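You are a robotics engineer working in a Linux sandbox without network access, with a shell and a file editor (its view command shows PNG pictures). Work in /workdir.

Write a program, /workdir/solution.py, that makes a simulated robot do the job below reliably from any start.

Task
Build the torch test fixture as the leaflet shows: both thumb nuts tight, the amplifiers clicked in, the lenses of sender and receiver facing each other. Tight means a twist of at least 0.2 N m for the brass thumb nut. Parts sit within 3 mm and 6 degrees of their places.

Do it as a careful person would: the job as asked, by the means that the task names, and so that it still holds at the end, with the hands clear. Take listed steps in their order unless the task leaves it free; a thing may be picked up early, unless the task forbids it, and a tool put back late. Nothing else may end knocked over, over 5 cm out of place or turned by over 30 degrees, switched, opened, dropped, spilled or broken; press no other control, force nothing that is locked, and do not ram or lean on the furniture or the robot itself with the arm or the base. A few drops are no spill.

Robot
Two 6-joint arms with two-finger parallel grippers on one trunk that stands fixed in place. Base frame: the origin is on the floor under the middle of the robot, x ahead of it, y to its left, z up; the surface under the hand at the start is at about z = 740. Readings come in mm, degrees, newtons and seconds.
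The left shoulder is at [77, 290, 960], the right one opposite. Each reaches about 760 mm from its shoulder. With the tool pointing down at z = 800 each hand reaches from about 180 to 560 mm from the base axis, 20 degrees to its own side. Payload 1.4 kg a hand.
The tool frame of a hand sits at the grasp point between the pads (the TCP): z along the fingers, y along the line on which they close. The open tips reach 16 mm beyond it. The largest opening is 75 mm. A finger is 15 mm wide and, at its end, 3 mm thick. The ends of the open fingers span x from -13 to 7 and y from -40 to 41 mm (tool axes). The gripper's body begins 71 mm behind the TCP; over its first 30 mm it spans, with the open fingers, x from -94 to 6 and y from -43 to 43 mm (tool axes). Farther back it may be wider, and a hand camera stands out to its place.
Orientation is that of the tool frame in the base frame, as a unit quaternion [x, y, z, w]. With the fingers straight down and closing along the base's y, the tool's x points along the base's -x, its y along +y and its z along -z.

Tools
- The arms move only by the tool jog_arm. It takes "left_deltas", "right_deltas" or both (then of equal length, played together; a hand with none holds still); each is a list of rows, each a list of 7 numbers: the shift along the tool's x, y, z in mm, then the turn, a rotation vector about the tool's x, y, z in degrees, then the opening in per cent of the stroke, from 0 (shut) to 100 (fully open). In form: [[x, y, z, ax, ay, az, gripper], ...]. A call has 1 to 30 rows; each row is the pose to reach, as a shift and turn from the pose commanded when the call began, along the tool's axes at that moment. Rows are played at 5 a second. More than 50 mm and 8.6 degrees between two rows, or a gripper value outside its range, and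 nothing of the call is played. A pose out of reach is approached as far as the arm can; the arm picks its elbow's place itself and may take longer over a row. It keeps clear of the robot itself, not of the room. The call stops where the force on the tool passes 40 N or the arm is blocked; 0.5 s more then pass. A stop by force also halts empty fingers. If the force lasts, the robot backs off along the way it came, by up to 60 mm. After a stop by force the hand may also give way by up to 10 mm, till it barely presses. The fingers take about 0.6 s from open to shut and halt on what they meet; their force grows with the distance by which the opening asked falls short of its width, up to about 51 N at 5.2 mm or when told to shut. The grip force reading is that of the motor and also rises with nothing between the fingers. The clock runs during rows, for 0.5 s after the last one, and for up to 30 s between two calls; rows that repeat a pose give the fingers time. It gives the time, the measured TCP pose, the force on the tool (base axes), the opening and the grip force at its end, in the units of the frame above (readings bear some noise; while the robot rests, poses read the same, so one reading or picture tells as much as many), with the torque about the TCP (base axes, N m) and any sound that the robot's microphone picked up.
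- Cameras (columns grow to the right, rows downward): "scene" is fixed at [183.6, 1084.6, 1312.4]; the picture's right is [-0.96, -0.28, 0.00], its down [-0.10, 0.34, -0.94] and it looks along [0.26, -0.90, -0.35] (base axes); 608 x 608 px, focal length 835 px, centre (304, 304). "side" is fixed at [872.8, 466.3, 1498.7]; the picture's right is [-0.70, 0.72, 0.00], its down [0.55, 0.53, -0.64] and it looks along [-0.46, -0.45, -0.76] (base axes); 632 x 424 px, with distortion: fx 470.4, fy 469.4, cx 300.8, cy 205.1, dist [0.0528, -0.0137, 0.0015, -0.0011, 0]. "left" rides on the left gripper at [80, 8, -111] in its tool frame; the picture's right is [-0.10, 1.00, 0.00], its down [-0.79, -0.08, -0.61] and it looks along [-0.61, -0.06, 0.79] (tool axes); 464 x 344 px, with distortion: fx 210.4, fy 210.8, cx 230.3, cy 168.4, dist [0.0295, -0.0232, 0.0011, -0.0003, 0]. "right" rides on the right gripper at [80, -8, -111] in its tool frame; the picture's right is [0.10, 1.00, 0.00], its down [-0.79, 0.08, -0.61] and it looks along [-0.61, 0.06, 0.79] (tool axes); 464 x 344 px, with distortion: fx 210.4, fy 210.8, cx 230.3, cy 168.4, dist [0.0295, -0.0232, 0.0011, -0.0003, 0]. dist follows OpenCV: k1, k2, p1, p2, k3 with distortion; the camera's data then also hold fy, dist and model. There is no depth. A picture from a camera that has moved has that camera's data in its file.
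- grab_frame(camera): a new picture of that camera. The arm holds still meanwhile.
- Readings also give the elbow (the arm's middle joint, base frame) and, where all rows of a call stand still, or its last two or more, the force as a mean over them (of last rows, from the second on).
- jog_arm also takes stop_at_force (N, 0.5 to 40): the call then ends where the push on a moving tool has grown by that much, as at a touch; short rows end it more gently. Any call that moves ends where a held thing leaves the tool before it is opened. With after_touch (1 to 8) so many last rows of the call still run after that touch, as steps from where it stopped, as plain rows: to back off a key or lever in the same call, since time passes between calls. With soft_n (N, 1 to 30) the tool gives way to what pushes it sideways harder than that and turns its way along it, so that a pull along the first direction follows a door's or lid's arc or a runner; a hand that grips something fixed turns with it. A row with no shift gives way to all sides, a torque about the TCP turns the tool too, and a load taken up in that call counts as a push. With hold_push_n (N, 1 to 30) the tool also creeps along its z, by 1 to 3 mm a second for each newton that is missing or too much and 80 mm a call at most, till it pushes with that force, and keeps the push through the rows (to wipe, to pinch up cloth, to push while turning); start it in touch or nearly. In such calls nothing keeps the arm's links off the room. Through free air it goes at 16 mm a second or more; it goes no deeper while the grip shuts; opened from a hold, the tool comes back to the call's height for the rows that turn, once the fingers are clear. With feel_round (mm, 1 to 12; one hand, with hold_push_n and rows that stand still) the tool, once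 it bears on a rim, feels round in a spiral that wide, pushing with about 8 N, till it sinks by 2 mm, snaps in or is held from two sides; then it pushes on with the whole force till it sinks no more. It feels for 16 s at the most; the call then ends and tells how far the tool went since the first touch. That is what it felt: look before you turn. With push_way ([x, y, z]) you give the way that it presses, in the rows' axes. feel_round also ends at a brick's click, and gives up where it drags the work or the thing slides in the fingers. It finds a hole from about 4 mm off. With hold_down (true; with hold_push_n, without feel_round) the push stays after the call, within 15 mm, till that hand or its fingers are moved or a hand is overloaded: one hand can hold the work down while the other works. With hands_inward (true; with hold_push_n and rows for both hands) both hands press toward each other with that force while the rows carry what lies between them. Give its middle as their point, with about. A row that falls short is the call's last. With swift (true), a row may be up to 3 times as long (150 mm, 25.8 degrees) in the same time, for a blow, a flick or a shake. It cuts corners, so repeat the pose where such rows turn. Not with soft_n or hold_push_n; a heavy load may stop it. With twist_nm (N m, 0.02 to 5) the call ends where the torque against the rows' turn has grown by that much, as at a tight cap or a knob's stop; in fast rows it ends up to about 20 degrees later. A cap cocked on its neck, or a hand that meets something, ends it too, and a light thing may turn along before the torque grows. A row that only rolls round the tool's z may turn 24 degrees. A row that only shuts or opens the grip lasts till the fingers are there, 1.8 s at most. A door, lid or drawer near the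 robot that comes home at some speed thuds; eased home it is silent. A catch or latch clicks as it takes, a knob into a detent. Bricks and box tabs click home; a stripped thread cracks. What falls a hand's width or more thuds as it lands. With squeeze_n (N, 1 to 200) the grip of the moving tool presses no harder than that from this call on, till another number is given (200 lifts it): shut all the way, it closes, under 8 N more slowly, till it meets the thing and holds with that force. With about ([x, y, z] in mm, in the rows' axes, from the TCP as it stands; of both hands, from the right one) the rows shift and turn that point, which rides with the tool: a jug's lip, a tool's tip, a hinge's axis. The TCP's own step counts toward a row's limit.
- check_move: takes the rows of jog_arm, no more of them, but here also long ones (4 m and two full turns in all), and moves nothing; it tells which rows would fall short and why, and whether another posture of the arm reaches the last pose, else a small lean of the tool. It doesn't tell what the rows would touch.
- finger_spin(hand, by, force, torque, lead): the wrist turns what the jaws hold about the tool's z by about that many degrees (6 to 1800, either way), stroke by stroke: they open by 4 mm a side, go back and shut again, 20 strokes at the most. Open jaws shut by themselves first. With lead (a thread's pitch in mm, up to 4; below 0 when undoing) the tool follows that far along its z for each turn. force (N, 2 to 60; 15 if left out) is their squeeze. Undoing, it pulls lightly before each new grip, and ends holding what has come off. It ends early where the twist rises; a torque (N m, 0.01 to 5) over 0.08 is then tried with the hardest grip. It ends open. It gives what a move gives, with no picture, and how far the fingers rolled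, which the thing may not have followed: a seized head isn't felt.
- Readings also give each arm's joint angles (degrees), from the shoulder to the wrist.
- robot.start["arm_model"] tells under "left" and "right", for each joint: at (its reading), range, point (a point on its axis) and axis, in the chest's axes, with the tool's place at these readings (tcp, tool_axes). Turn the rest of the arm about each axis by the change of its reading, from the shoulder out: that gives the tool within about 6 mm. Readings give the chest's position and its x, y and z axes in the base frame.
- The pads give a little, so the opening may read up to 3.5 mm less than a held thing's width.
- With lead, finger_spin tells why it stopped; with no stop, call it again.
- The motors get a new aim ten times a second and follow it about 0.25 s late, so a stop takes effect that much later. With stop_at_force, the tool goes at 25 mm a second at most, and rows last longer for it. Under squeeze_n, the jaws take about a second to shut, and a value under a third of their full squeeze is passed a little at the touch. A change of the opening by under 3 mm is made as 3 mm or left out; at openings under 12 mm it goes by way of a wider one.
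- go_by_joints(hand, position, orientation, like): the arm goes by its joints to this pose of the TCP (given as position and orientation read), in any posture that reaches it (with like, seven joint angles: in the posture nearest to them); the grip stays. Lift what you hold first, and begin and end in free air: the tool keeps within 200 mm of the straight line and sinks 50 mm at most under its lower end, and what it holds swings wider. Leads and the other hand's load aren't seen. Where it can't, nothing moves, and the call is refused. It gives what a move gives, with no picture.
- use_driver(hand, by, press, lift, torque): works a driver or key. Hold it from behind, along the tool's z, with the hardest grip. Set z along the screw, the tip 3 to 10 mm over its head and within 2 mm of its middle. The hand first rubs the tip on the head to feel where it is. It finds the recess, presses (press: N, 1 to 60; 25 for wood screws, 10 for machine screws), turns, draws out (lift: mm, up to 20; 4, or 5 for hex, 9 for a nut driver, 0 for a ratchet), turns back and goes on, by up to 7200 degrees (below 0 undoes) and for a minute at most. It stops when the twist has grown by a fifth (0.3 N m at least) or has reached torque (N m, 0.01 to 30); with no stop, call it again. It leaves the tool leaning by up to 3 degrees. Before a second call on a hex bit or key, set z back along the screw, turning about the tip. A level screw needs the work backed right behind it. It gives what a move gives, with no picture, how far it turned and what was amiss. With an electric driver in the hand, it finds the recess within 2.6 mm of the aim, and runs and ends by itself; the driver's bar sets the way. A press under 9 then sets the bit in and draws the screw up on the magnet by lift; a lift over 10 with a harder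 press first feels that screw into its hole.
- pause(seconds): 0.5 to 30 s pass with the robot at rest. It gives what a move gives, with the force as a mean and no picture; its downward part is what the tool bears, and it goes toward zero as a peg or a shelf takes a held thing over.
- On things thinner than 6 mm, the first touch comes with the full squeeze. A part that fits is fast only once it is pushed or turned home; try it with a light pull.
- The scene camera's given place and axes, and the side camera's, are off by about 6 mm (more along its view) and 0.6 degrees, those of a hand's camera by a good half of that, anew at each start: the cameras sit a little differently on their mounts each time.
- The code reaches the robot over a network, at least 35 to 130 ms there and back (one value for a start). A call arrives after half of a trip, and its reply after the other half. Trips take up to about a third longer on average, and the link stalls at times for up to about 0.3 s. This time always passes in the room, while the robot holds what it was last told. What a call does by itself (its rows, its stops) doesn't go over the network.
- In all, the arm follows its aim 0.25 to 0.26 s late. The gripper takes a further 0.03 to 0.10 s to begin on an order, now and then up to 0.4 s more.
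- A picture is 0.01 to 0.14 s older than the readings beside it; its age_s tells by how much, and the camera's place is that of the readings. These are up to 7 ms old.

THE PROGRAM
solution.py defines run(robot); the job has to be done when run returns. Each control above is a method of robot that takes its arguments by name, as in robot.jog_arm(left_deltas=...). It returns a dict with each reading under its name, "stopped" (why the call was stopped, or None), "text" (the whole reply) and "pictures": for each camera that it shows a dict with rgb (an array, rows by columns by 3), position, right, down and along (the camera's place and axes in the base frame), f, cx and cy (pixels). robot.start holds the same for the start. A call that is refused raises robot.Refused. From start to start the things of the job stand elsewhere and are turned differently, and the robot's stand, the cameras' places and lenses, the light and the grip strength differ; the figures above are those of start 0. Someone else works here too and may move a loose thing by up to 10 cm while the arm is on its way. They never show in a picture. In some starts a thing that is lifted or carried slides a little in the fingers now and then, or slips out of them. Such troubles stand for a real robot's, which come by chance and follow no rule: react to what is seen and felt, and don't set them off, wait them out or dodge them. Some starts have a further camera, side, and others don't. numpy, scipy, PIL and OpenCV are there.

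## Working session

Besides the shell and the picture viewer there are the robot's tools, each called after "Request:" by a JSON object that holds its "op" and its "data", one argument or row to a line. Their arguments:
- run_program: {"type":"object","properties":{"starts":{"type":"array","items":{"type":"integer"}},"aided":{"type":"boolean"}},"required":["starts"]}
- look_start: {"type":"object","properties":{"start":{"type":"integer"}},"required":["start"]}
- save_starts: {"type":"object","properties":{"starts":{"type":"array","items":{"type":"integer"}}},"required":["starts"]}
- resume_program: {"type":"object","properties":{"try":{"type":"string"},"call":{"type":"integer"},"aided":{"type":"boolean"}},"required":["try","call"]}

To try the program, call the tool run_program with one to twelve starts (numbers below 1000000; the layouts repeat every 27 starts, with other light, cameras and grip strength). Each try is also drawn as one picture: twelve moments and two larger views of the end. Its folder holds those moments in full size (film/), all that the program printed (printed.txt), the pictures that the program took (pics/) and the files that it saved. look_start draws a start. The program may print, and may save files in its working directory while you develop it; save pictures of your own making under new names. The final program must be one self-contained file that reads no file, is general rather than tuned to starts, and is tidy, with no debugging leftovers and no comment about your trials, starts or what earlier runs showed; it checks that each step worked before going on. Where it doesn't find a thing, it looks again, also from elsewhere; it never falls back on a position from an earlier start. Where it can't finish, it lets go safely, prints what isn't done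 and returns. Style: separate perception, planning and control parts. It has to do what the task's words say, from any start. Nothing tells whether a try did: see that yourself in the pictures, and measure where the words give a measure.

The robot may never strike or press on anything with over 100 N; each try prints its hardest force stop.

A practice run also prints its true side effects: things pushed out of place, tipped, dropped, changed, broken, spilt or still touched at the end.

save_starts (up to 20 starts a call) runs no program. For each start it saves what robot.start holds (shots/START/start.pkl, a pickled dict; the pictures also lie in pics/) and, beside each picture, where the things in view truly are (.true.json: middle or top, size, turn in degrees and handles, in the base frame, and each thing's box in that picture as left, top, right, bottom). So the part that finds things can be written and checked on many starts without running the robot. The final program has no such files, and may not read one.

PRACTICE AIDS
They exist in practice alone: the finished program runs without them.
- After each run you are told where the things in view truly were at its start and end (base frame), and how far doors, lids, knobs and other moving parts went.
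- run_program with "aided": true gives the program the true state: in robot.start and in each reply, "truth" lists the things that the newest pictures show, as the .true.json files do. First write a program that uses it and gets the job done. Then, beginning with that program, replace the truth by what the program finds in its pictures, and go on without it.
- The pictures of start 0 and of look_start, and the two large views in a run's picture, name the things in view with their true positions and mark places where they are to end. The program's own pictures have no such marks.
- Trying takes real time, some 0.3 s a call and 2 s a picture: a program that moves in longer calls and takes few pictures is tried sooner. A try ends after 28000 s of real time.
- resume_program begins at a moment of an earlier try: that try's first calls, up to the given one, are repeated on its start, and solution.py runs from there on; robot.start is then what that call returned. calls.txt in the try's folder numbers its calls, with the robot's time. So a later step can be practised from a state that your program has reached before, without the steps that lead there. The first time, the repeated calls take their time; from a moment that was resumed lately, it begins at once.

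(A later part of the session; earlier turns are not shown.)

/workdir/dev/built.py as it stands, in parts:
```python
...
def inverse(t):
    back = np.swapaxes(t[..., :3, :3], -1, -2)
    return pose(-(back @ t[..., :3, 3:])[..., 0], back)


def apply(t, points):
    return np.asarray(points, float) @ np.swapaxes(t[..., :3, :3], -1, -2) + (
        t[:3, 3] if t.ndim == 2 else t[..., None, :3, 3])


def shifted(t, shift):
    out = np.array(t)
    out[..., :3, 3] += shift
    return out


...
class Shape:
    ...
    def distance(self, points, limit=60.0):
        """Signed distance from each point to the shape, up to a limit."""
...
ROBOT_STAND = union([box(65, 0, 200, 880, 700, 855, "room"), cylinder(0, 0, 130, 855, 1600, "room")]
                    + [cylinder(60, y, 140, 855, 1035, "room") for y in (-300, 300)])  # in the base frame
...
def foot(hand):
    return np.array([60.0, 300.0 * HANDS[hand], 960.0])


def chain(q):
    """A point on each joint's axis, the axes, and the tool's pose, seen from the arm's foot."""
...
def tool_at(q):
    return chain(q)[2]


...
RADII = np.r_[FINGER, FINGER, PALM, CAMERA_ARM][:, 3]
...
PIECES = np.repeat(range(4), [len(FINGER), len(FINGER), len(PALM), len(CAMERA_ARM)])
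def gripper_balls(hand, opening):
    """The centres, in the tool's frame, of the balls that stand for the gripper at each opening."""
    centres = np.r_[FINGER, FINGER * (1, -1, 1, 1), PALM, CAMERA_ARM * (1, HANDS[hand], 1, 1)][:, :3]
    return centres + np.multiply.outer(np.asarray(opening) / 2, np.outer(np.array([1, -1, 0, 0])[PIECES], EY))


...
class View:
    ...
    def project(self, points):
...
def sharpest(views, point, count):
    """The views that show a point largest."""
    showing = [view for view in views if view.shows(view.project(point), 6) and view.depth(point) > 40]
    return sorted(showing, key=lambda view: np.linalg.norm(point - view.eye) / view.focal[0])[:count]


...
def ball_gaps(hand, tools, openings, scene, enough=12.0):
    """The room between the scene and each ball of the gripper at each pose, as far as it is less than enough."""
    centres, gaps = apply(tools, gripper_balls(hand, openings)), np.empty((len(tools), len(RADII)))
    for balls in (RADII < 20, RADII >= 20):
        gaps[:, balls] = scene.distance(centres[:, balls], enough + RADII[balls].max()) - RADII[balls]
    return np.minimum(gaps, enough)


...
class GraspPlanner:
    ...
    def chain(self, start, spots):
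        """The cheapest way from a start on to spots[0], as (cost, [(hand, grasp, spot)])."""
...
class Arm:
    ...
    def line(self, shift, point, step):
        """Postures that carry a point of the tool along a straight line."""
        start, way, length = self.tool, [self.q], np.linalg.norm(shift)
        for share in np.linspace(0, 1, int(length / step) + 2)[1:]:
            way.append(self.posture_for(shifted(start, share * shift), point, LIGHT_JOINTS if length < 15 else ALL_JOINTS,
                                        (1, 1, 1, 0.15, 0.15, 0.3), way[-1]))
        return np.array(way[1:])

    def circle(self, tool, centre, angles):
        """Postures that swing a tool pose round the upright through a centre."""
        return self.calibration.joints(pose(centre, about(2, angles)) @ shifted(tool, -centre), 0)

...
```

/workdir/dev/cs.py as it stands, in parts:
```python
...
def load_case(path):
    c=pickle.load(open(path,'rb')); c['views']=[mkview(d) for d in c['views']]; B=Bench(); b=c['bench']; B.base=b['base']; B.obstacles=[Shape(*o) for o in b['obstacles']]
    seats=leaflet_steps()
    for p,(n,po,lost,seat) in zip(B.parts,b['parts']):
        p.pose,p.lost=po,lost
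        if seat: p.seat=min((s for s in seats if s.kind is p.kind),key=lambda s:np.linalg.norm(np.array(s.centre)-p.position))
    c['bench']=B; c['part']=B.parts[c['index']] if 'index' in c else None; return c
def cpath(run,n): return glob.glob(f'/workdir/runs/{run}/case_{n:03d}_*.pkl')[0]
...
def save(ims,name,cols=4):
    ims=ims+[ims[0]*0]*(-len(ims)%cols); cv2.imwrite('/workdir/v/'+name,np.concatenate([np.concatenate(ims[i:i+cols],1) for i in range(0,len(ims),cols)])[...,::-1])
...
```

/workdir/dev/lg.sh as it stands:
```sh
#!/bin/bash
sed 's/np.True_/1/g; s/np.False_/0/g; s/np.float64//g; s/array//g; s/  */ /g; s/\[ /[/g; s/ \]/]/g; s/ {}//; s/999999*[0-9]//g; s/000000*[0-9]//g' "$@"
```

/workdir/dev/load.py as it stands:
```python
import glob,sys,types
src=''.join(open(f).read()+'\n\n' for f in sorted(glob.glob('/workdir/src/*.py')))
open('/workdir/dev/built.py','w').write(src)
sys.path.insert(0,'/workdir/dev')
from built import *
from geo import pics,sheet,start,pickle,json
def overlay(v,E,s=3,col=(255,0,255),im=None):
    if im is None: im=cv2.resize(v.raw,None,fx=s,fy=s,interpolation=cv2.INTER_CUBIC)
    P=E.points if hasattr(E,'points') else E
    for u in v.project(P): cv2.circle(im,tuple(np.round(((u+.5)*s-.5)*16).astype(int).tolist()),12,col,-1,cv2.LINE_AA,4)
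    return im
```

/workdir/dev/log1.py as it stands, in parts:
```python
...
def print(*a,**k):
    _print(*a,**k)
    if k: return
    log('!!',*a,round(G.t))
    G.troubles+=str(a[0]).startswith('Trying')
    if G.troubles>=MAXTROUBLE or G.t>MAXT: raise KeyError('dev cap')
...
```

```bash
cd /workdir/dev && export OMP_NUM_THREADS=1 && cat > cm5.py <<'EOF'
from cs import *
T,op,bad,Q,short=pickle.load(open('cm.pkl','rb'))
Q2,O2,Y2=pickle.load(open('cm4.pkl','rb')); T2=shifted(tool_at(Q2),foot('left')); g2=ball_gaps('left',T2,O2,ROBOT_STAND,80.).min(1)
m=(g2<20)&(O2==75)&(ROBOT_STAND.distance(chain(Q2)[0][:,3]+foot('left'),200.)>55)
T=np.r_[T,T2[m]]; bad=np.r_[bad,Y2[m]]
ys=np.arange(-100,433,1.)
edge=np.r_[np.c_[ys*0+165,ys,ys*0+852],np.c_[ys*0+165,ys,ys*0+795]]
ok=T[~bad]
P=np.concatenate([apply(inverse(t),edge) for t in ok]); P=P[np.all((P>(-130,-90,-150))&(P<(120,90,40)),1)]
B=gripper_balls('left',75.); ims=[]
def panel(p,axis,title):
    im=np.full((570,750,3),255,np.uint8); f=lambda a,z:(int((a+130)*3),int((z+150)*3))
    for a in range(-120,121,20): cv2.line(im,f(a,-150),f(a,40),(230,230,230)); cv2.putText(im,str(a),f(a,38),0,.35,(0,0,0))
    for z in range(-140,41,20): cv2.line(im,f(-130,z),f(120,z),(230,230,230)); cv2.putText(im,str(z),f(-129,z),0,.35,(0,0,0))
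    for q in p: cv2.circle(im,f(q[axis],q[2]),1,(0,0,200),-1)
    for c,r in zip(B,RADII): cv2.circle(im,f(c[axis],c[2]),int(r*3),(255,0,0))
    cv2.putText(im,title,(400,20),0,.6,(0,0,0)); ims.append(im)
for lo,hi in ((37.5,42),(46,52),(0,25)): panel(P[(np.abs(P[:,1])>lo)&(np.abs(P[:,1])<hi)],0,f'{lo}..{hi}')
panel(P[(P[:,0]>-12)&(P[:,0]<3)],1,'y')
save(ims,'hull.png',2)
EOF
python3 cm5.py
```

```text
(no output)
```

View /workdir/v/hull.png

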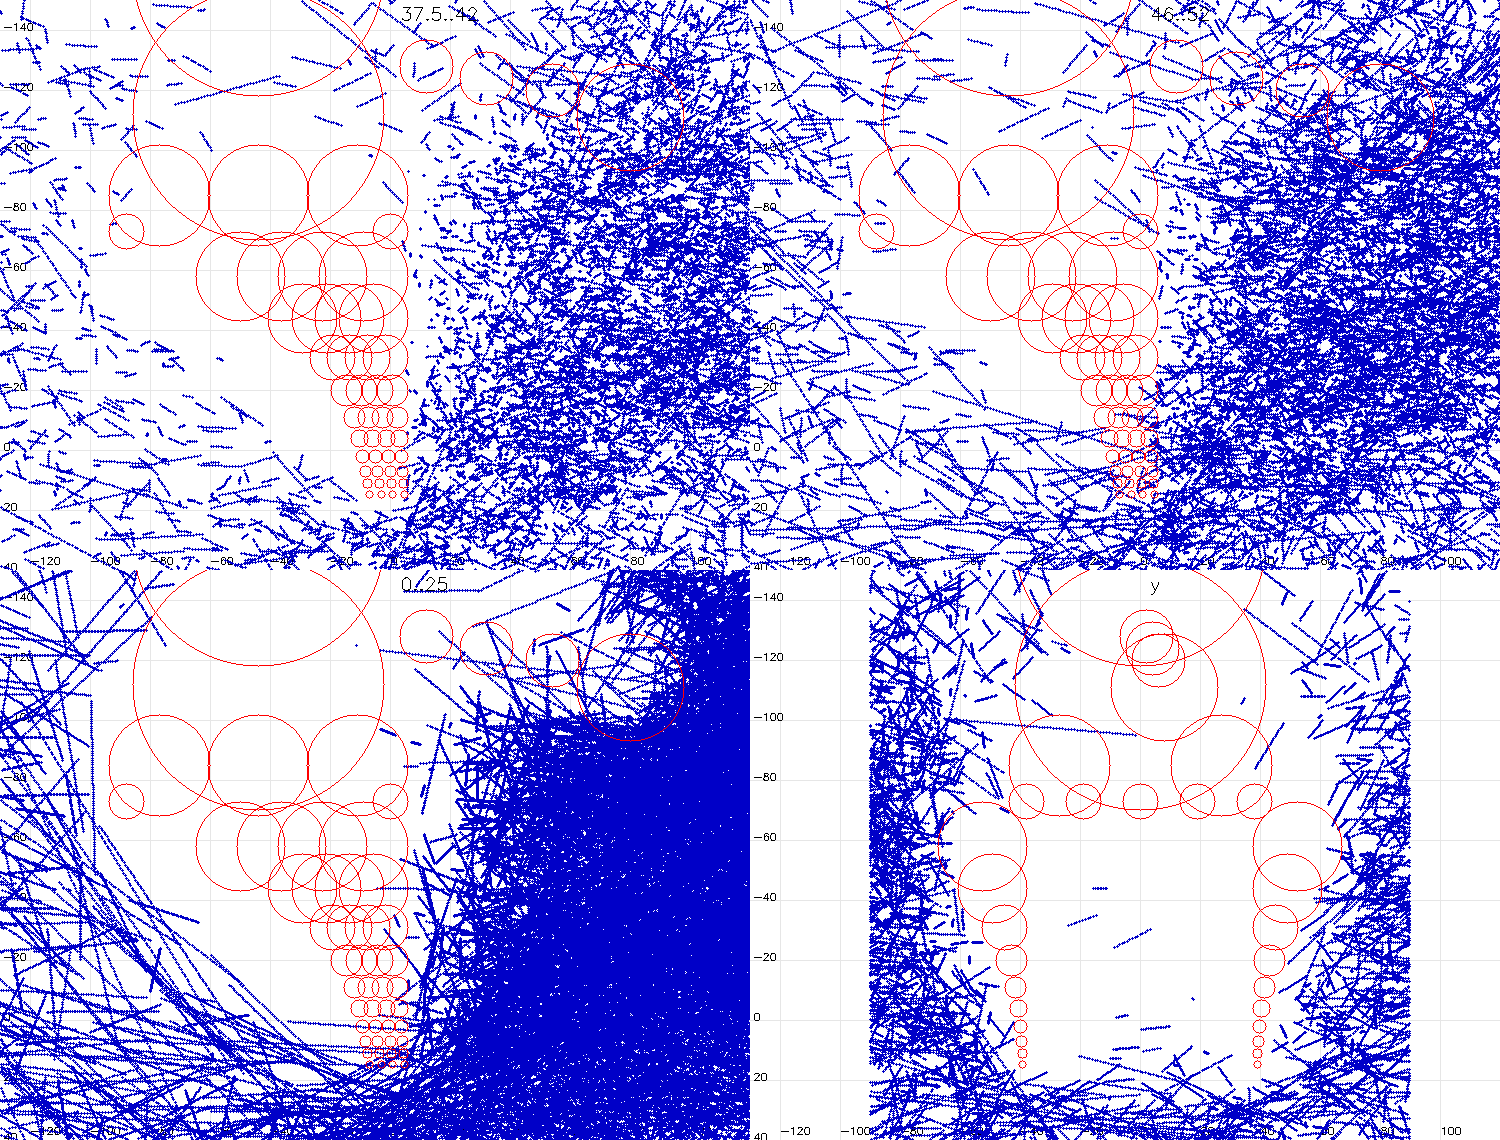

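```bash
cd /workdir/dev && export OMP_NUM_THREADS=1 && cat > cm6.py <<'EOF'
from cs import *
from scipy.spatial import ConvexHull
from scipy.optimize import minimize
T,op,bad,Q,short=pickle.load(open('cm.pkl','rb'))
G=ball_gaps('left',T,op*0+75,ROBOT_STAND,80.)
keep=(G[:,PIECES>1].min(1)>6)&(G[:,PIECES<2].min(1)>-10)&(G[:,PIECES<2].min(1)<40)&(T[:,1,3]<380)
T,bad=T[keep],bad[keep]; print(len(T),bad.mean())
ys=np.arange(-70,70,2.); E=np.concatenate([np.stack([np.full((len(T),70),165.),T[:,1,3,None]-40*T[:,1,2,None]-30*T[:,1,0,None]+ys*1.5,np.full((len(T),70),z)],-1) for z in (852.,795.)],1)
L=apply(inverse(T),E); L[...,1]=np.abs(L[...,1])-37.5; L=L.astype(np.float32)
def boxd(C,xf=165,top=852,bot=795):
    o=np.stack([C[...,0]-xf,np.abs(C[...,2]-(top+bot)/2)-(top-bot)/2],-1); return np.linalg.norm(np.maximum(o,0),axis=-1)+np.minimum(o.max(-1),0)
def verts(p): return np.array([(-8,0,16),(6,0,16),(-8,3,16),(6,3,16),(6,0,-68),(p[0],0,p[1]),(p[0],p[2],p[1]),(6,p[3],p[4]),(p[5],p[6],p[7]),(p[0],0,-68)])
def gap(p):
    V=verts(p); eq=ConvexHull(V).equations.astype(np.float32)
    a=(L@eq[:,:3].T+eq[:,3]).max(2).min(1); W=np.r_[V+(0,37.5,0),(V+(0,37.5,0))*(1,-1,1)]
    return np.minimum(a,boxd(apply(T,W)).min(1))-p[8]
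def loss(p): return np.logaddexp(0,np.where(bad,1,-1)*gap(p)/1.).clip(0,4).sum()
r=minimize(loss,[-90,-60,8,24,-60,-50,24,-60,1.],method='Powell',options=dict(xtol=.1,ftol=3e-3)); g=gap(r.x)
print(r.x,r.fun,'err',(bad!=(g<0)).mean())
print(' '.join(f'{lo}:{bad[(g>=lo)&(g<lo+1)].sum()}/{((g>=lo)&(g<lo+1)).sum()}' for lo in range(-8,9)), 'far',bad[g>9].sum(),(~bad[g<-8]).sum())
EOF
time python3 cm6.py
```

```text
1106 0.14014466546112117
[-100.1  -55.9   14.5   22.1  -60.   -86.7   24.4  -59.8    0.4] 98.08109169821009 err 0.03345388788426763
-8:9/9 -7:11/12 -6:13/13 -5:18/19 -4:18/18 -3:17/20 -2:26/30 -1:11/19 0:7/22 1:5/25 2:3/18 3:2/22 4:0/24 5:2/24 6:0/33 7:1/26 8:0/20 far 0 0
real	0m5.744s
user	0m5.638s
sys	0m0.096s
```

```bash
cd /workdir && cat > dev/pk.py <<'EOF'
import sys,re,glob,collections
R=collections.defaultdict(list)
for f in sorted(sum((glob.glob(f'/workdir/runs/{a}*/log.txt') for a in sys.argv[1:]),[])):
    cur=None
    for l in open(f):
        if l.startswith('=='): kind=l.split()[1]
        m=re.match(r' carried True.*tilt (\d+)',l)
        if m: cur=[f.split('start')[1].split('/')[0]+'t'+m[1]]; added=False
        m=re.match(r'  peck (\d) trim \[(\S+) (\S+) \S+\] (\d+)',l)
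        if m:
            if not added: R[kind].append(cur); added=True
            cur.append(('+' if m[1]=='1' else '-')+f'{(float(m[2])**2+float(m[3])**2)**.5:.1f}')
for k,v in R.items():
    print(k,len(v),'first',sum(len(c)==2 and c[1][0]=='+' for c in v),'|',' '.join(c[0]+':'+''.join(c[1:]) for c in v if len(c)>2 or float(c[1][1:])>1.2))
EOF
python3 dev/pk.py 020
```

```text
buff 47 first 46 | 81t22:+2.2 90t13:+1.3 91t21:+2.3 92t11:-2.0-0.8-0.4+0.4
plat 11 first 11 | 
nut 20 first 20 | 
ampl 17 first 10 | 82t25:-0.5-0.5+0.4 84t7:-0.3-0.5-1.8-0.3-2.6-4.8-2.4-2.3-0.3-0.5 88t1:-0.5-0.5-0.5-2.5 90t39:-0.5-1.0-2.3-0.5+2.6 92t2:-0.1-0.4-0.6+0.7 92t1:-0.1-1.5-0.5-0.4-0.9-0.9-3.0-0.8-1.3-2.5 92t4:-0.5-0.9-0.7-0.7-0.8-1.3-2.0-0.2-0.4-2.3
nest 7 first 4 | 83t5:-0.7-0.4-0.6+0.4 84t27:+1.8 88t18:-1.3-2.9+0.6 90t21:+0.1+0.2
hold 7 first 4 | 84t27:-0.6+0.2 88t32:-0.8-0.9-1.3+0.4 92t6:-1.8+1.9
gaug 19 first 19 | 82t34:+9.1 83t23:+1.3 84t27:+1.3 88t52:+1.4 92t32:+2.5 92t11:+1.9 92t12:+2.1
post 10 first 9 | 91t15:-0.3+0.3
rece 4 first 4 | 82t25:+1.8
send 4 first 3 | 82t14:+2.1 91t17:-0.6+1.1
```

```bash
cd /workdir && dev/lg.sh runs/020_start85/log.txt | grep -B9 -A12 -m1 'left the tool' | cut -c1-170; echo ....; dev/lg.sh runs/020_start90/log.txt | grep -B9 -A22 -m1 'left the tool' | cut -c1-170; echo ....; dev/lg.sh runs/020_start88/log.txt | grep -B12 -A12 -m1 'force on the tool' | cut -c1-170
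```

```text
 STOP stopped in row 11 (left hand): the torque grew by the amount asked; the commanded pose is now the measured one 900.6 call 461
 stroke 28 1 e0 ([-0.4 2.7 -1.7] 2) mz -0.03 op 24.6 z 799 902
 sight#44 nut Lss b 1.28 sh 0.61 lead 21 moved [0.2 0.2 1.2] 0 TRUE[0.0 -0.1 -1.2] t0/0 y52
 SEATED nut [-0.0 0.0 0.0] 0 TRUE[0.0 0.0 0.0] t0/0 y52
 strokes (left 195 tilt 0)
 at grasp [-1.4 1.0 0.9] [-0.0 0.6 0.4] n 2
 STOP stopped in row 11 (left hand): the torque grew by the amount asked; the commanded pose is now the measured one 921.4 call 479
 stroke 29 1 e0 ([-0.4 2.7 -1.7] 2) mz -0.03 op 24.6 z 799 923
 stroke 45 0 e0 ([-0.9 1.8 -1.7] 2) mz 0.02 op 24.8 z 799 935
 STOP stopped in row 16 (left hand): the held thing left the tool; the commanded pose is now the measured one 945.3 call 488
!! Trying again: stopped in row 16 (left hand): the held thing left the tool; the commanded pose is now the measured one 945
 recover 945.3
== nut [-1.0 115] t 950 call 491 | wall 1282 cpu 119 rob 862 pic 96/133
 strokes (left 195 tilt 0)
 at grasp [-0.2 2.7 1.3] [-0.1 0.6 0.1] n 3
 STOP stopped in row 15 (left hand): the held thing left the tool; the commanded pose is now the measured one 973.9 call 502
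!! Trying again: stopped in row 15 (left hand): the held thing left the tool; the commanded pose is now the measured one 974
 recover 973.9
== nut [-1.0 115] t 978 call 505 | wall 1305 cpu 119 rob 883 pic 99/136
 strokes (left 195 tilt 0)
 at grasp [-0.5 1.5 0.1] [0.0 0.4 0.0] n 3
 STOP stopped in row 3 (left hand): the torque grew by the amount asked; the commanded pose is now the measured one 999.1 call 515
....
 stroke 197 0 e0 ([-0.9 0.9 -0.8] 3) mz -0.09 op 25.3 z 801.18 690
 sight#34 nut Lss b 1.28 sh 0.6 lead 18 moved [0.3 0.8 2.1] 0 TRUE[-0.4 -0.9 -2.3] t0/0 y27
 SEATED nut [0.3 0.5 2.2] 0 TRUE[0.0 0.0 2.0] t0/0 y27
 strokes (left 195 tilt 5)
 at grasp [0.7 0.9 1.1] [-0.2 0.4 -0.0] n 4
 stroke 197 0 e0 ([-0.9 0.9 -0.8] 3) mz -0.15 op 24.6 z 800.63 723
 stroke 196 0 e0 ([-0.8 -0.5 -2.4] 3) mz -0.11 op 25.1 z 800.09 743
 stroke 197 0 e0 ([-1.3 -0.1 -2.3] 4) mz -0.1 op 24.6 z 799.54 765
 stroke 197 0 e0 ([-0.1 0.9 -1.1] 3) mz -0.17 op 24.8 z 799 785
 STOP stopped in row 7 (left hand): the held thing left the tool; the commanded pose is now the measured one 805.8 call 418
!! Trying again: stopped in row 7 (left hand): the held thing left the tool; the commanded pose is now the measured one 806
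 recover 805.8
== nut [-1.0 115] t 810 call 421 | wall 991 cpu 87 rob 618 pic 75/104
 strokes (left 195 tilt 5)
 at grasp [1.3 0.3 -1.5] [-0.3 -0.1 -0.2] n 3
 STOP stopped in row 4 (left hand): the torque grew by the amount asked; the commanded pose is now the measured one 829.4 call 433
 stroke 17 1 e0 ([0.2 -0.4 -2.1] 4) mz -0.09 op 24.4 z 799 831
 STOP stopped in row 7 (left hand): the torque grew by the amount asked; the commanded pose is now the measured one 839.3 call 439
 stroke 16 1 e0 ([-0.3 -0.2 -1.6] 3) mz -0.1 op 24.6 z 799 840
 sight#35 nut Lss b 1.29 sh 0.63 lead 20 moved [0.1 -0.1 0.1] 0 TRUE[-0.4 -0.4 -0.1] t0/0 y-73
 SEATED nut [0.2 0.2 0.0] 0 TRUE[0.0 0.0 0.0] t0/0 y-73
== nut [33.0 -35.0] t 845 call 446 | wall 1017 cpu 88 rob 639 pic 78/110
 sight#36 nut L b 0.9 sh 0.39 lead 9 moved [0.3 -3.9 0.3] 11 TRUE[-2.9 2.2 -0.0] t180/180 y106
 sight#37 nut LL b 0.92 sh 0.25 lead 9 moved [-1.4 -0.7 0.4] 11 TRUE[-1.2 -1.0 -0.1] t180/180 y106
 sight#38 nut LLl b 1.02 sh 0.28 lead 23 moved [-1.3 -1.0 0.4] 11 TRUE[-1.2 -0.8 -0.0] t180/180 y106
!! Trying again: no hand can get hold of the brass thumb nut 868
 recover 867.9
== nut [33.0 -35.0] t 872 call 457 | wall 1033 cpu 90 rob 649 pic 80/113
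!! Trying again: no hand can get hold of the brass thumb nut 872
 recover 871.7
== nut [33.0 -35.0] t 874 call 458 | wall 1034 cpu 91 rob 650 pic 80/113
!! Trying again: no hand can get hold of the brass thumb nut 874
....
 held#79 1 [-0.6 0.5 0.1 -0.0 -0.4 -0.3] TRUE[-0.3 -1.0 -0.3] t0/1 y129
 holding 39.2 None
 held#80 1 [0.9 -0.0 -0.7 0.1 -7.4 -0.2] TRUE[1.0 -0.0 -0.5] t1/8 y90
 carried False to [-41.8 85.0 776] tilt 11 over 9.04
 held#81 1 [0.0 0.0 -0.1 0.0 -0.2 -0.2] TRUE[0.6 -0.2 -1.1] t9/1 y91
 carried True to [-41.8 85.0 776] tilt 1 over 3.59
 peck 0 trim [0.5 0.2 0.1] 1 down 773.38 end [1.2 -0.6 1.3 -0.5 0.0 -0.5] sag [0.0 0.0 0.0]
 peck 0 trim [-0.3 0.4 0.1] 0 down 768.93 end [-3.4 -1.6 -2.0 -0.4 0.6 -0.4] sag [0.0 0.0 0.0]
 held#82 1 [-0.1 0.1 0.3 -0.1 -0.2 -0.1] TRUE[0.9 -0.4 -0.6] t6/4 y90
 peck 0 trim [0.5 0.2 0.5] 0 down 772.57 end [2.6 1.5 -1.0 -0.2 0.5 -0.0] sag [0.0 0.0 0.0]
 peck 0 trim [2.3 1.1 0.2] 3 down 781.55 end [-4.3 -3.8 -2.4 -1.8 1.3 -0.2] sag [-1.2 0.0 0.0]
 held#83 1 [-0.0 -0.0 0.1 -0.1 -0.9 0.1] TRUE[1.3 -0.1 -0.4] t6/5 y90
 STOP stopped in row 12 (right hand): the force on the tool passed its limit at 40 N (the readings are from after the stop); the commanded pose is now the m 1845.2 call 8
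!! Trying again: stopped in row 12 (right hand): the force on the tool passed its limit at 40 N (the readings are from after the stop); the commanded pose is now the meas
 recover 1845.2
== ampl [-41.8 85.0] t 1848 call 894 | wall 2457 cpu 153 rob 1543 pic 568/223
 held#84 1 [-0.1 0.0 -0.2 0.1 0.6 -0.1] TRUE[1.0 0.1 -0.9] t7/1 y111
 carried True to [-150 -160 762] tilt 3 over 12.35
 sight#85 ampl Rss b 1.33 sh 0.59 lead 41 moved [-2.1 -0.9 -0.0] 0 TRUE[-0.3 -0.1 -0.5] t0/0 y109
== ampl [-41.8 85.0] t 1871 call 909 | wall 2481 cpu 155 rob 1560 pic 573/229
 sight#86 ampl Rss b 1.45 sh 0.7 lead 71 moved [-0.1 0.1 -0.1] 2 TRUE[-0.2 -0.2 -0.4] t0/2 y109
 pick right [-153 -160 761] cost 2.01 tilt 12 w 40
 at grasp [1.7 -0.1 0.0] [0.3 -1.5 -0.3] n 3
 held#87 1 [-0.5 0.4 -0.1 -0.2 1.8 0.1] TRUE[-0.5 -0.2 0.1] t1/1 y109
 holding 38.8 None
```

```bash
cd /workdir && grep -h heard runs/020*/log.txt | awk '{print $2,$3,$4}' | sed 's/[0-9.]//g' | sort | uniq -c; for s in 88 89; do dev/lg.sh runs/020_start$s/log.txt | sed -n '1,/SET UP/p' | grep -vE '^ (buff|ampl|plat|nest) ' | cut -c1-150; done; dev/lg.sh runs/020_start88/log.txt | awk '/== gaug/{f=1} f' | sed -n 1,32p | cut -c1-150
```

```text
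     13 snap  
calibrate left True 11111111 60.9
calibrate right True 11111111 117.9
leaflet [227 123 867] case 1
 sight#2 gaug R b 0.54 sh 0.14 lead 99 moved [-0.3 -0.9 0.0] 1 TRUE[45.6 120 20.6] t60/90 y-115
 sight#3 gaug RR b 0.18 sh 0.12 lead 99 moved [0.1 -0.9 -0.0] 0 TRUE[45.2 120 20.6] t60/90 y-115
 sight#4 gaug RRR b 0 sh 0.11 lead 99 moved [-0.3 -0.9 -0.0] 0 TRUE[45.6 120 20.6] t60/90 y-115
 find.. gaug
 sight#5 gaug R b -0.1 sh 0.11 lead 99 moved [-0.3 -0.8 0.0] 1 TRUE[45.6 120 20.6] t60/90 y-115
 sight#6 gaug RR b -0.23 sh 0.11 lead 99 moved [-0.8 -0.2 -0.0] 2 TRUE[46.1 119 20.6] t60/90 y-115
 sight#7 gaug RRR b -0.33 sh 0.11 lead 99 moved [0.1 -0.2 -0.0] 1 TRUE[45.3 119 20.6] t60/90 y-115
 sight#8 gaug R b 0.83 sh 0.22 lead 99 moved [-9.5 1.8 -0.0] 15 TRUE[19.2 36.1 19.6] t60/90 y-115
 sight#9 gaug RR b 0.74 sh 0.11 lead 99 moved [0.1 1.0 0.0] 1 TRUE[9.7 36.9 19.6] t60/90 y-115
 sight#10 gaug RRR b 0.77 sh 0.1 lead 99 moved [0.3 0.8 0.0] 1 TRUE[9.5 37.0 19.6] t60/90 y-115
 FIND gaug False 332.6
 find.. rece
 sight#11 rece R b -0.59 sh 0 lead 1 moved [-0.0 0.0 -3.2] 2 TRUE[17.6 81.5 -0.3] t90/90 y8
 sight#12 rece RR b -0.74 sh 0 lead 2 moved [-0.0 0.0 2.8] 179 TRUE[17.1 78.6 -3.3] t90/90 y8
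 sight#13 rece RRR b -0.81 sh 0 lead 2 moved [0.0 -0.0 2.8] 179 TRUE[17.1 78.6 -3.3] t90/90 y8
 sight#14 rece R b -0.59 sh 0 lead 0 moved [0.0 0.0 -3.4] 2 TRUE[18.0 81.5 -0.3] t90/90 y8
 sight#15 rece RR b -0.74 sh 0 lead 1 moved [0.0 0.0 2.6] 179 TRUE[17.6 78.5 -3.3] t90/90 y8
 sight#16 rece RRR b -0.81 sh 0 lead 2 moved [0.0 0.0 2.6] 179 TRUE[17.6 78.5 -3.3] t90/90 y8
 sight none
 sight none
 sight none
 sight none
 sight none
 sight none
 sight none
 sight none
 sight none
 sight none
 sight none
 sight none
 FIND rece False 487.9
 sight#29 hold L b 1.11 sh 0.66 lead 58 moved [-0.2 0.0 -0.0] 0 TRUE[0.1 -0.0 -0.1] t0/0 y29
 sight#30 post R b 0.74 sh 0.06 lead 99 moved [-0.9 -1.7 0.0] 0 TRUE[2.4 -2.0 -0.0] t0/0 y-106
 sight#31 post RR b 0.92 sh 0.1 lead 99 moved [0.3 -3.1 0.0] 1 TRUE[1.2 -0.6 -0.0] t0/0 y-106
 sight#32 post RRr b 0.96 sh 0.08 lead 99 moved [0.3 -3.1 0.0] 0 TRUE[1.1 -0.5 -0.0] t0/0 y-106
left mount [2.9 0.2 1.4] off [-0.0 0.3 0.6 0.7 -0.7 -1.2]
right mount [-0.7 5.8 7.6] off [-0.3 -0.3 -0.0 2.8 -0.5 -4.2]
 send ([1.0 -203 761] 1.53 24.09 TRUE[-0.6 0.4 -0.1] t0/0 y28)
 nut ([-210 44.2 750] 1.39 23.64 TRUE[0.7 -0.2 -0.1] t7/6 y-168)
 nut ([-95.1 289 757] 1.45 24.05 TRUE[0.1 -0.3 -0.0] t0/0 y-17)
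 gaug LOST
 rece LOST
 hold ([-12.1 211 784] 1.11 58.28 TRUE[0.1 -0.0 -0.1] t0/0 y29)
 post ([-171 -266 781] 1.33 99 TRUE[0.1 0.3 -0.0] t0/0 y-74)
 post ([-201 -303 773] 0.96 99 TRUE[1.1 -0.5 -0.0] t0/0 y-106)
SET UP 523.6 (scene side) | wall 586 cpu 76 rob 231 pic 49/74
calibrate left True 11111111 64.4
calibrate right True 11111111 117.2
leaflet [244 -17.4 867] case 1
 sight#2 gaug R b 0.81 sh 0.22 lead 99 moved [60.4 35.6 -0.0] 178 TRUE[146 -194 -7.4] t90/90 y-94
 sight#3 gaug RR b 0.74 sh 0.14 lead 99 moved [-1.6 1.2 1.4] 3 TRUE[208 -160 -8.8] t90/88 y-94
 sight#4 gaug RRR b 0.7 sh 0.11 lead 99 moved [0.8 -0.2 -0.0] 0 TRUE[206 -159 -7.4] t90/90 y-94
 find.. gaug
 sight#5 gaug R b 0.65 sh 0.14 lead 99 moved [0.3 -1.0 -0.0] 3 TRUE[146 -191 -7.4] t90/90 y-94
 sight#6 gaug RR b 0.77 sh 0.16 lead 99 moved [0.2 0.2 -0.0] 1 TRUE[147 -192 -7.4] t90/90 y-94
 sight#7 gaug RRR b 0.81 sh 0.16 lead 99 moved [0.5 0.4 -0.0] 1 TRUE[146 -192 -7.4] t90/90 y-94
 sight#8 gaug R b 0.65 sh 0.14 lead 99 moved [-0.2 -0.5 -0.0] 0 TRUE[156 -143 -7.4] t90/90 y-94
 sight#9 gaug RR b 0.74 sh 0.13 lead 99 moved [-0.2 -0.6 -0.0] 0 TRUE[156 -142 -7.4] t90/90 y-94
 sight#10 gaug RRR b 0.74 sh 0.12 lead 99 moved [-0.0 -0.5 -0.0] 0 TRUE[156 -143 -7.4] t90/90 y-94
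 sight#11 gaug r b 0.33 sh 0.11 lead 99 moved [-0.5 -0.2 0.1] 2 TRUE[-11.9 -25.5 -5.0] t90/92 y-94
 sight#12 gaug rr b 0.16 sh 0.07 lead 99 moved [0.2 0.3 -5.5] 4 TRUE[-12.6 -26.0 0.6] t90/90 y-94
 sight#13 gaug rrr b 0.19 sh 0.06 lead 99 moved [0.1 -0.3 -5.5] 3 TRUE[-12.5 -25.4 0.6] t90/90 y-94
 FIND gaug False 339.9
 find.. rece
 sight#14 rece R b 0.97 sh 0.5 lead 15 moved [0.1 -0.1 -0.0] 0 TRUE[0.9 -0.3 -0.0] t0/0 y-151
 sight#15 rece RR b 1.09 sh 0.47 lead 18 moved [0.2 -0.0 -0.0] 0 TRUE[0.8 -0.4 -0.0] t0/0 y-151
 FIND rece True [-31.3 -198 761] 355.9
 sight#16 hold L b 1 sh 0.55 lead 50 moved [0.4 -0.1 -0.0] 0 TRUE[-1.2 -0.1 0.0] t0/0 y-44
 sight#17 hold LL b 1.25 sh 0.59 lead 68 moved [-0.0 -0.1 -0.0] 0 TRUE[-0.8 -0.1 -0.0] t0/0 y-44
 sight none
 sight none
 sight none
 find.. post
 sight none
 sight none
 sight none
 sight none
 sight none
 sight none
 sight none
 sight none
 sight none
 sight none
 sight none
 sight none
 sight none
 sight none
 sight none
 sight none
 sight none
 sight none
 FIND post False 473
left mount [5.4 2.3 -1.4] off [0.7 0.3 0.8 -0.1 2.0 3.2]
right mount [0.0 2.3 4.7] off [0.1 0.0 -0.1 1.8 -0.1 -0.9]
 send ([-166 -314 752] 1.28 7.98 TRUE[1.0 -0.6 -0.3] t90/90 y102)
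 nut ([-118 211 757] 1.46 37.03 TRUE[0.0 -0.1 -0.0] t0/0 y126)
 nut ([-86.0 35.9 757] 1.46 45.62 TRUE[-0.0 0.1 -0.0] t0/0 y-147)
 gaug LOST
 rece ([-31.3 -198 761] 1.09 17.78 TRUE[0.8 -0.4 -0.0] t0/0 y-151)
 hold ([67.8 267 784] 1.25 68.27 TRUE[-0.8 -0.1 -0.0] t0/0 y-44)
 post ([-153 -179 781] 1.59 99 TRUE[0.1 0.7 -0.0] t0/0 y40)
 post LOST
SET UP 473 (scene side) | wall 555 cpu 75 rob 211 pic 47/71
== gaug [16.0 68.0] t 2156 call 1067 | wall 2763 cpu 162 rob 1803 pic 605/268
 find.. gaug
 sight#100 gaug R b 0.63 sh 0.11 lead 99 moved [-0.5 -0.5 -0.0] 1 TRUE[16.0 42.6 19.6] t60/90 y-115
 sight#101 gaug RR b 0.73 sh 0.1 lead 99 moved [-0.3 -0.4 -0.0] 1 TRUE[15.8 42.5 19.6] t60/90 y-115
 sight#102 gaug RRR b 0.74 sh 0.09 lead 99 moved [0.0 -0.3 -0.0] 1 TRUE[-0.5 46.4 -0.4] t90/90 y-90
 sight#103 gaug R b 0.75 sh 0.13 lead 99 moved [20.9 -18.0 -1.8] 61 TRUE[-21.9 60.6 1.4] t90/89 y-90
 sight#104 gaug RR b 0.68 sh 0.11 lead 99 moved [0.9 -1.0 -0.0] 2 TRUE[-1.9 43.6 -0.4] t90/90 y-90
 sight#105 gaug RRR b 0.79 sh 0.11 lead 99 moved [1.0 0.7 -0.0] 2 TRUE[-2.0 41.9 -0.4] t90/90 y-90
 FIND gaug False 2348.2
!! Trying again: the setting gauge is nowhere to be seen 2348
 recover 2348.2
 sight none
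 sight#107 hold R b 0.67 sh 0.59 lead 28 moved [0.3 0.5 0.2] 0 TRUE[-0.7 -0.1 -0.2] t0/0 y-5
 sight#108 hold RR b 0.79 sh 0.68 lead 62 moved [-0.0 0.3 0.6] 0 TRUE[-0.3 0.1 -0.6] t0/0 y-5
 sight#109 hold RRR b 0.79 sh 0.64 lead 83 moved [-0.0 0.4 0.5] 0 TRUE[-0.4 -0.0 -0.5] t0/0 y-5
 SEATED hold [0.2 0.5 0.0] 0 TRUE[0.0 1.0 0.0] t0/0 y-5
== gaug [16.0 68.0] t 2375 call 1179 | wall 2901 cpu 172 rob 1908 pic 628/300
 find.. gaug
 sight#110 gaug R b 0.8 sh 0.52 lead 99 moved [0.1 -0.0 -0.0] 0 TRUE[-1.2 0.3 -0.4] t90/90 y-90
 sight#111 gaug RR b 0.82 sh 0.51 lead 99 moved [-0.1 0.1 -0.1] 0 TRUE[-1.0 0.2 -0.4] t90/90 y-90
 sight#112 gaug RRR b 0.81 sh 0.5 lead 99 moved [-0.6 0.1 -0.1] 0 TRUE[-0.5 0.2 -0.3] t90/90 y-90
 sight#113 gaug R b 0.8 sh 0.51 lead 99 moved [-0.0 0.1 -0.0] 0 TRUE[-0.9 0.2 -0.4] t90/90 y-90
 sight#114 gaug RR b 0.83 sh 0.51 lead 99 moved [-0.2 0.2 -0.0] 0 TRUE[-0.7 0.2 -0.4] t90/90 y-90
 sight#115 gaug RRR b 0.88 sh 0.55 lead 99 moved [-0.1 0.2 -0.1] 0 TRUE[-0.8 0.2 -0.4] t90/90 y-90
 FIND gaug True [127 -54.2 756] 2438.9
 sight#116 gaug Rss b 0.9 sh 0.54 lead 99 moved [0.2 0.3 -0.0] 0 TRUE[-0.9 -0.1 -0.4] t90/90 y-90
 pick right [127 -53.9 756] cost 6.53 tilt 30 w 32.8
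 at grasp [2.1 0.3 -0.2] [0.0 0.7 -0.3] n 4
 held#117 1 [-2.8 0.2 2.2 0.1 -2.7 0.1] TRUE[-4.1 0.3 -0.3] t89/87 y-91
 holding 31.8 None
 held#118 1 [0.9 0.4 -2.1 0.1 1.2 0.3] TRUE[-0.2 -2.6 -0.7] t91/90 y-48
 carried True to [-150 160 764] tilt 29 over 14.27
```

```bash
cd /workdir/dev && export OMP_NUM_THREADS=1 && cat > t7.py <<'EOF'
from cs import *
import sys
def show(run,names,n=1,k=4,half=70,s=3):
    c=load_case(cpath(run,n)); ims=[]
    for t in c['truth']:
        if t['name'] in names:
            p=np.array(t['centre'])-c['F']; print(t['name'],p,t['tilt'],t['yaw'])
            V=sharpest(c['views'],p,k); 
            for v in V+[V[0]]*(k-len(V)):
                u=v.project(p); x0,y0=np.clip(u-half,0,[v.width-2*half,v.height-2*half]).astype(int)
                im=cv2.resize(v.raw[y0:y0+2*half,x0:x0+2*half],None,fx=s,fy=s,interpolation=cv2.INTER_CUBIC); cv2.circle(im,tuple(((u-(x0,y0))*s).astype(int).tolist()),3,(255,0,255),-1); ims.append(im)
    return ims
if __name__=='__main__':
    ims=show('020_start88',['setting gauge','beam receiver'])+show('020_start89',['setting gauge','acrylic post'])
    save(ims,'t7.png',4)
EOF
python3 t7.py
```

```text
setting gauge [142. -58. 777.] 60 -115.0
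beam receiver [ 109. -218.  752.] 90 8.0
setting gauge [ 144. -371.  757.] 90 -94.0
acrylic post [130. -86. 749.] 90 96.0
acrylic post [-153. -178.  781.] 0 40.0
```

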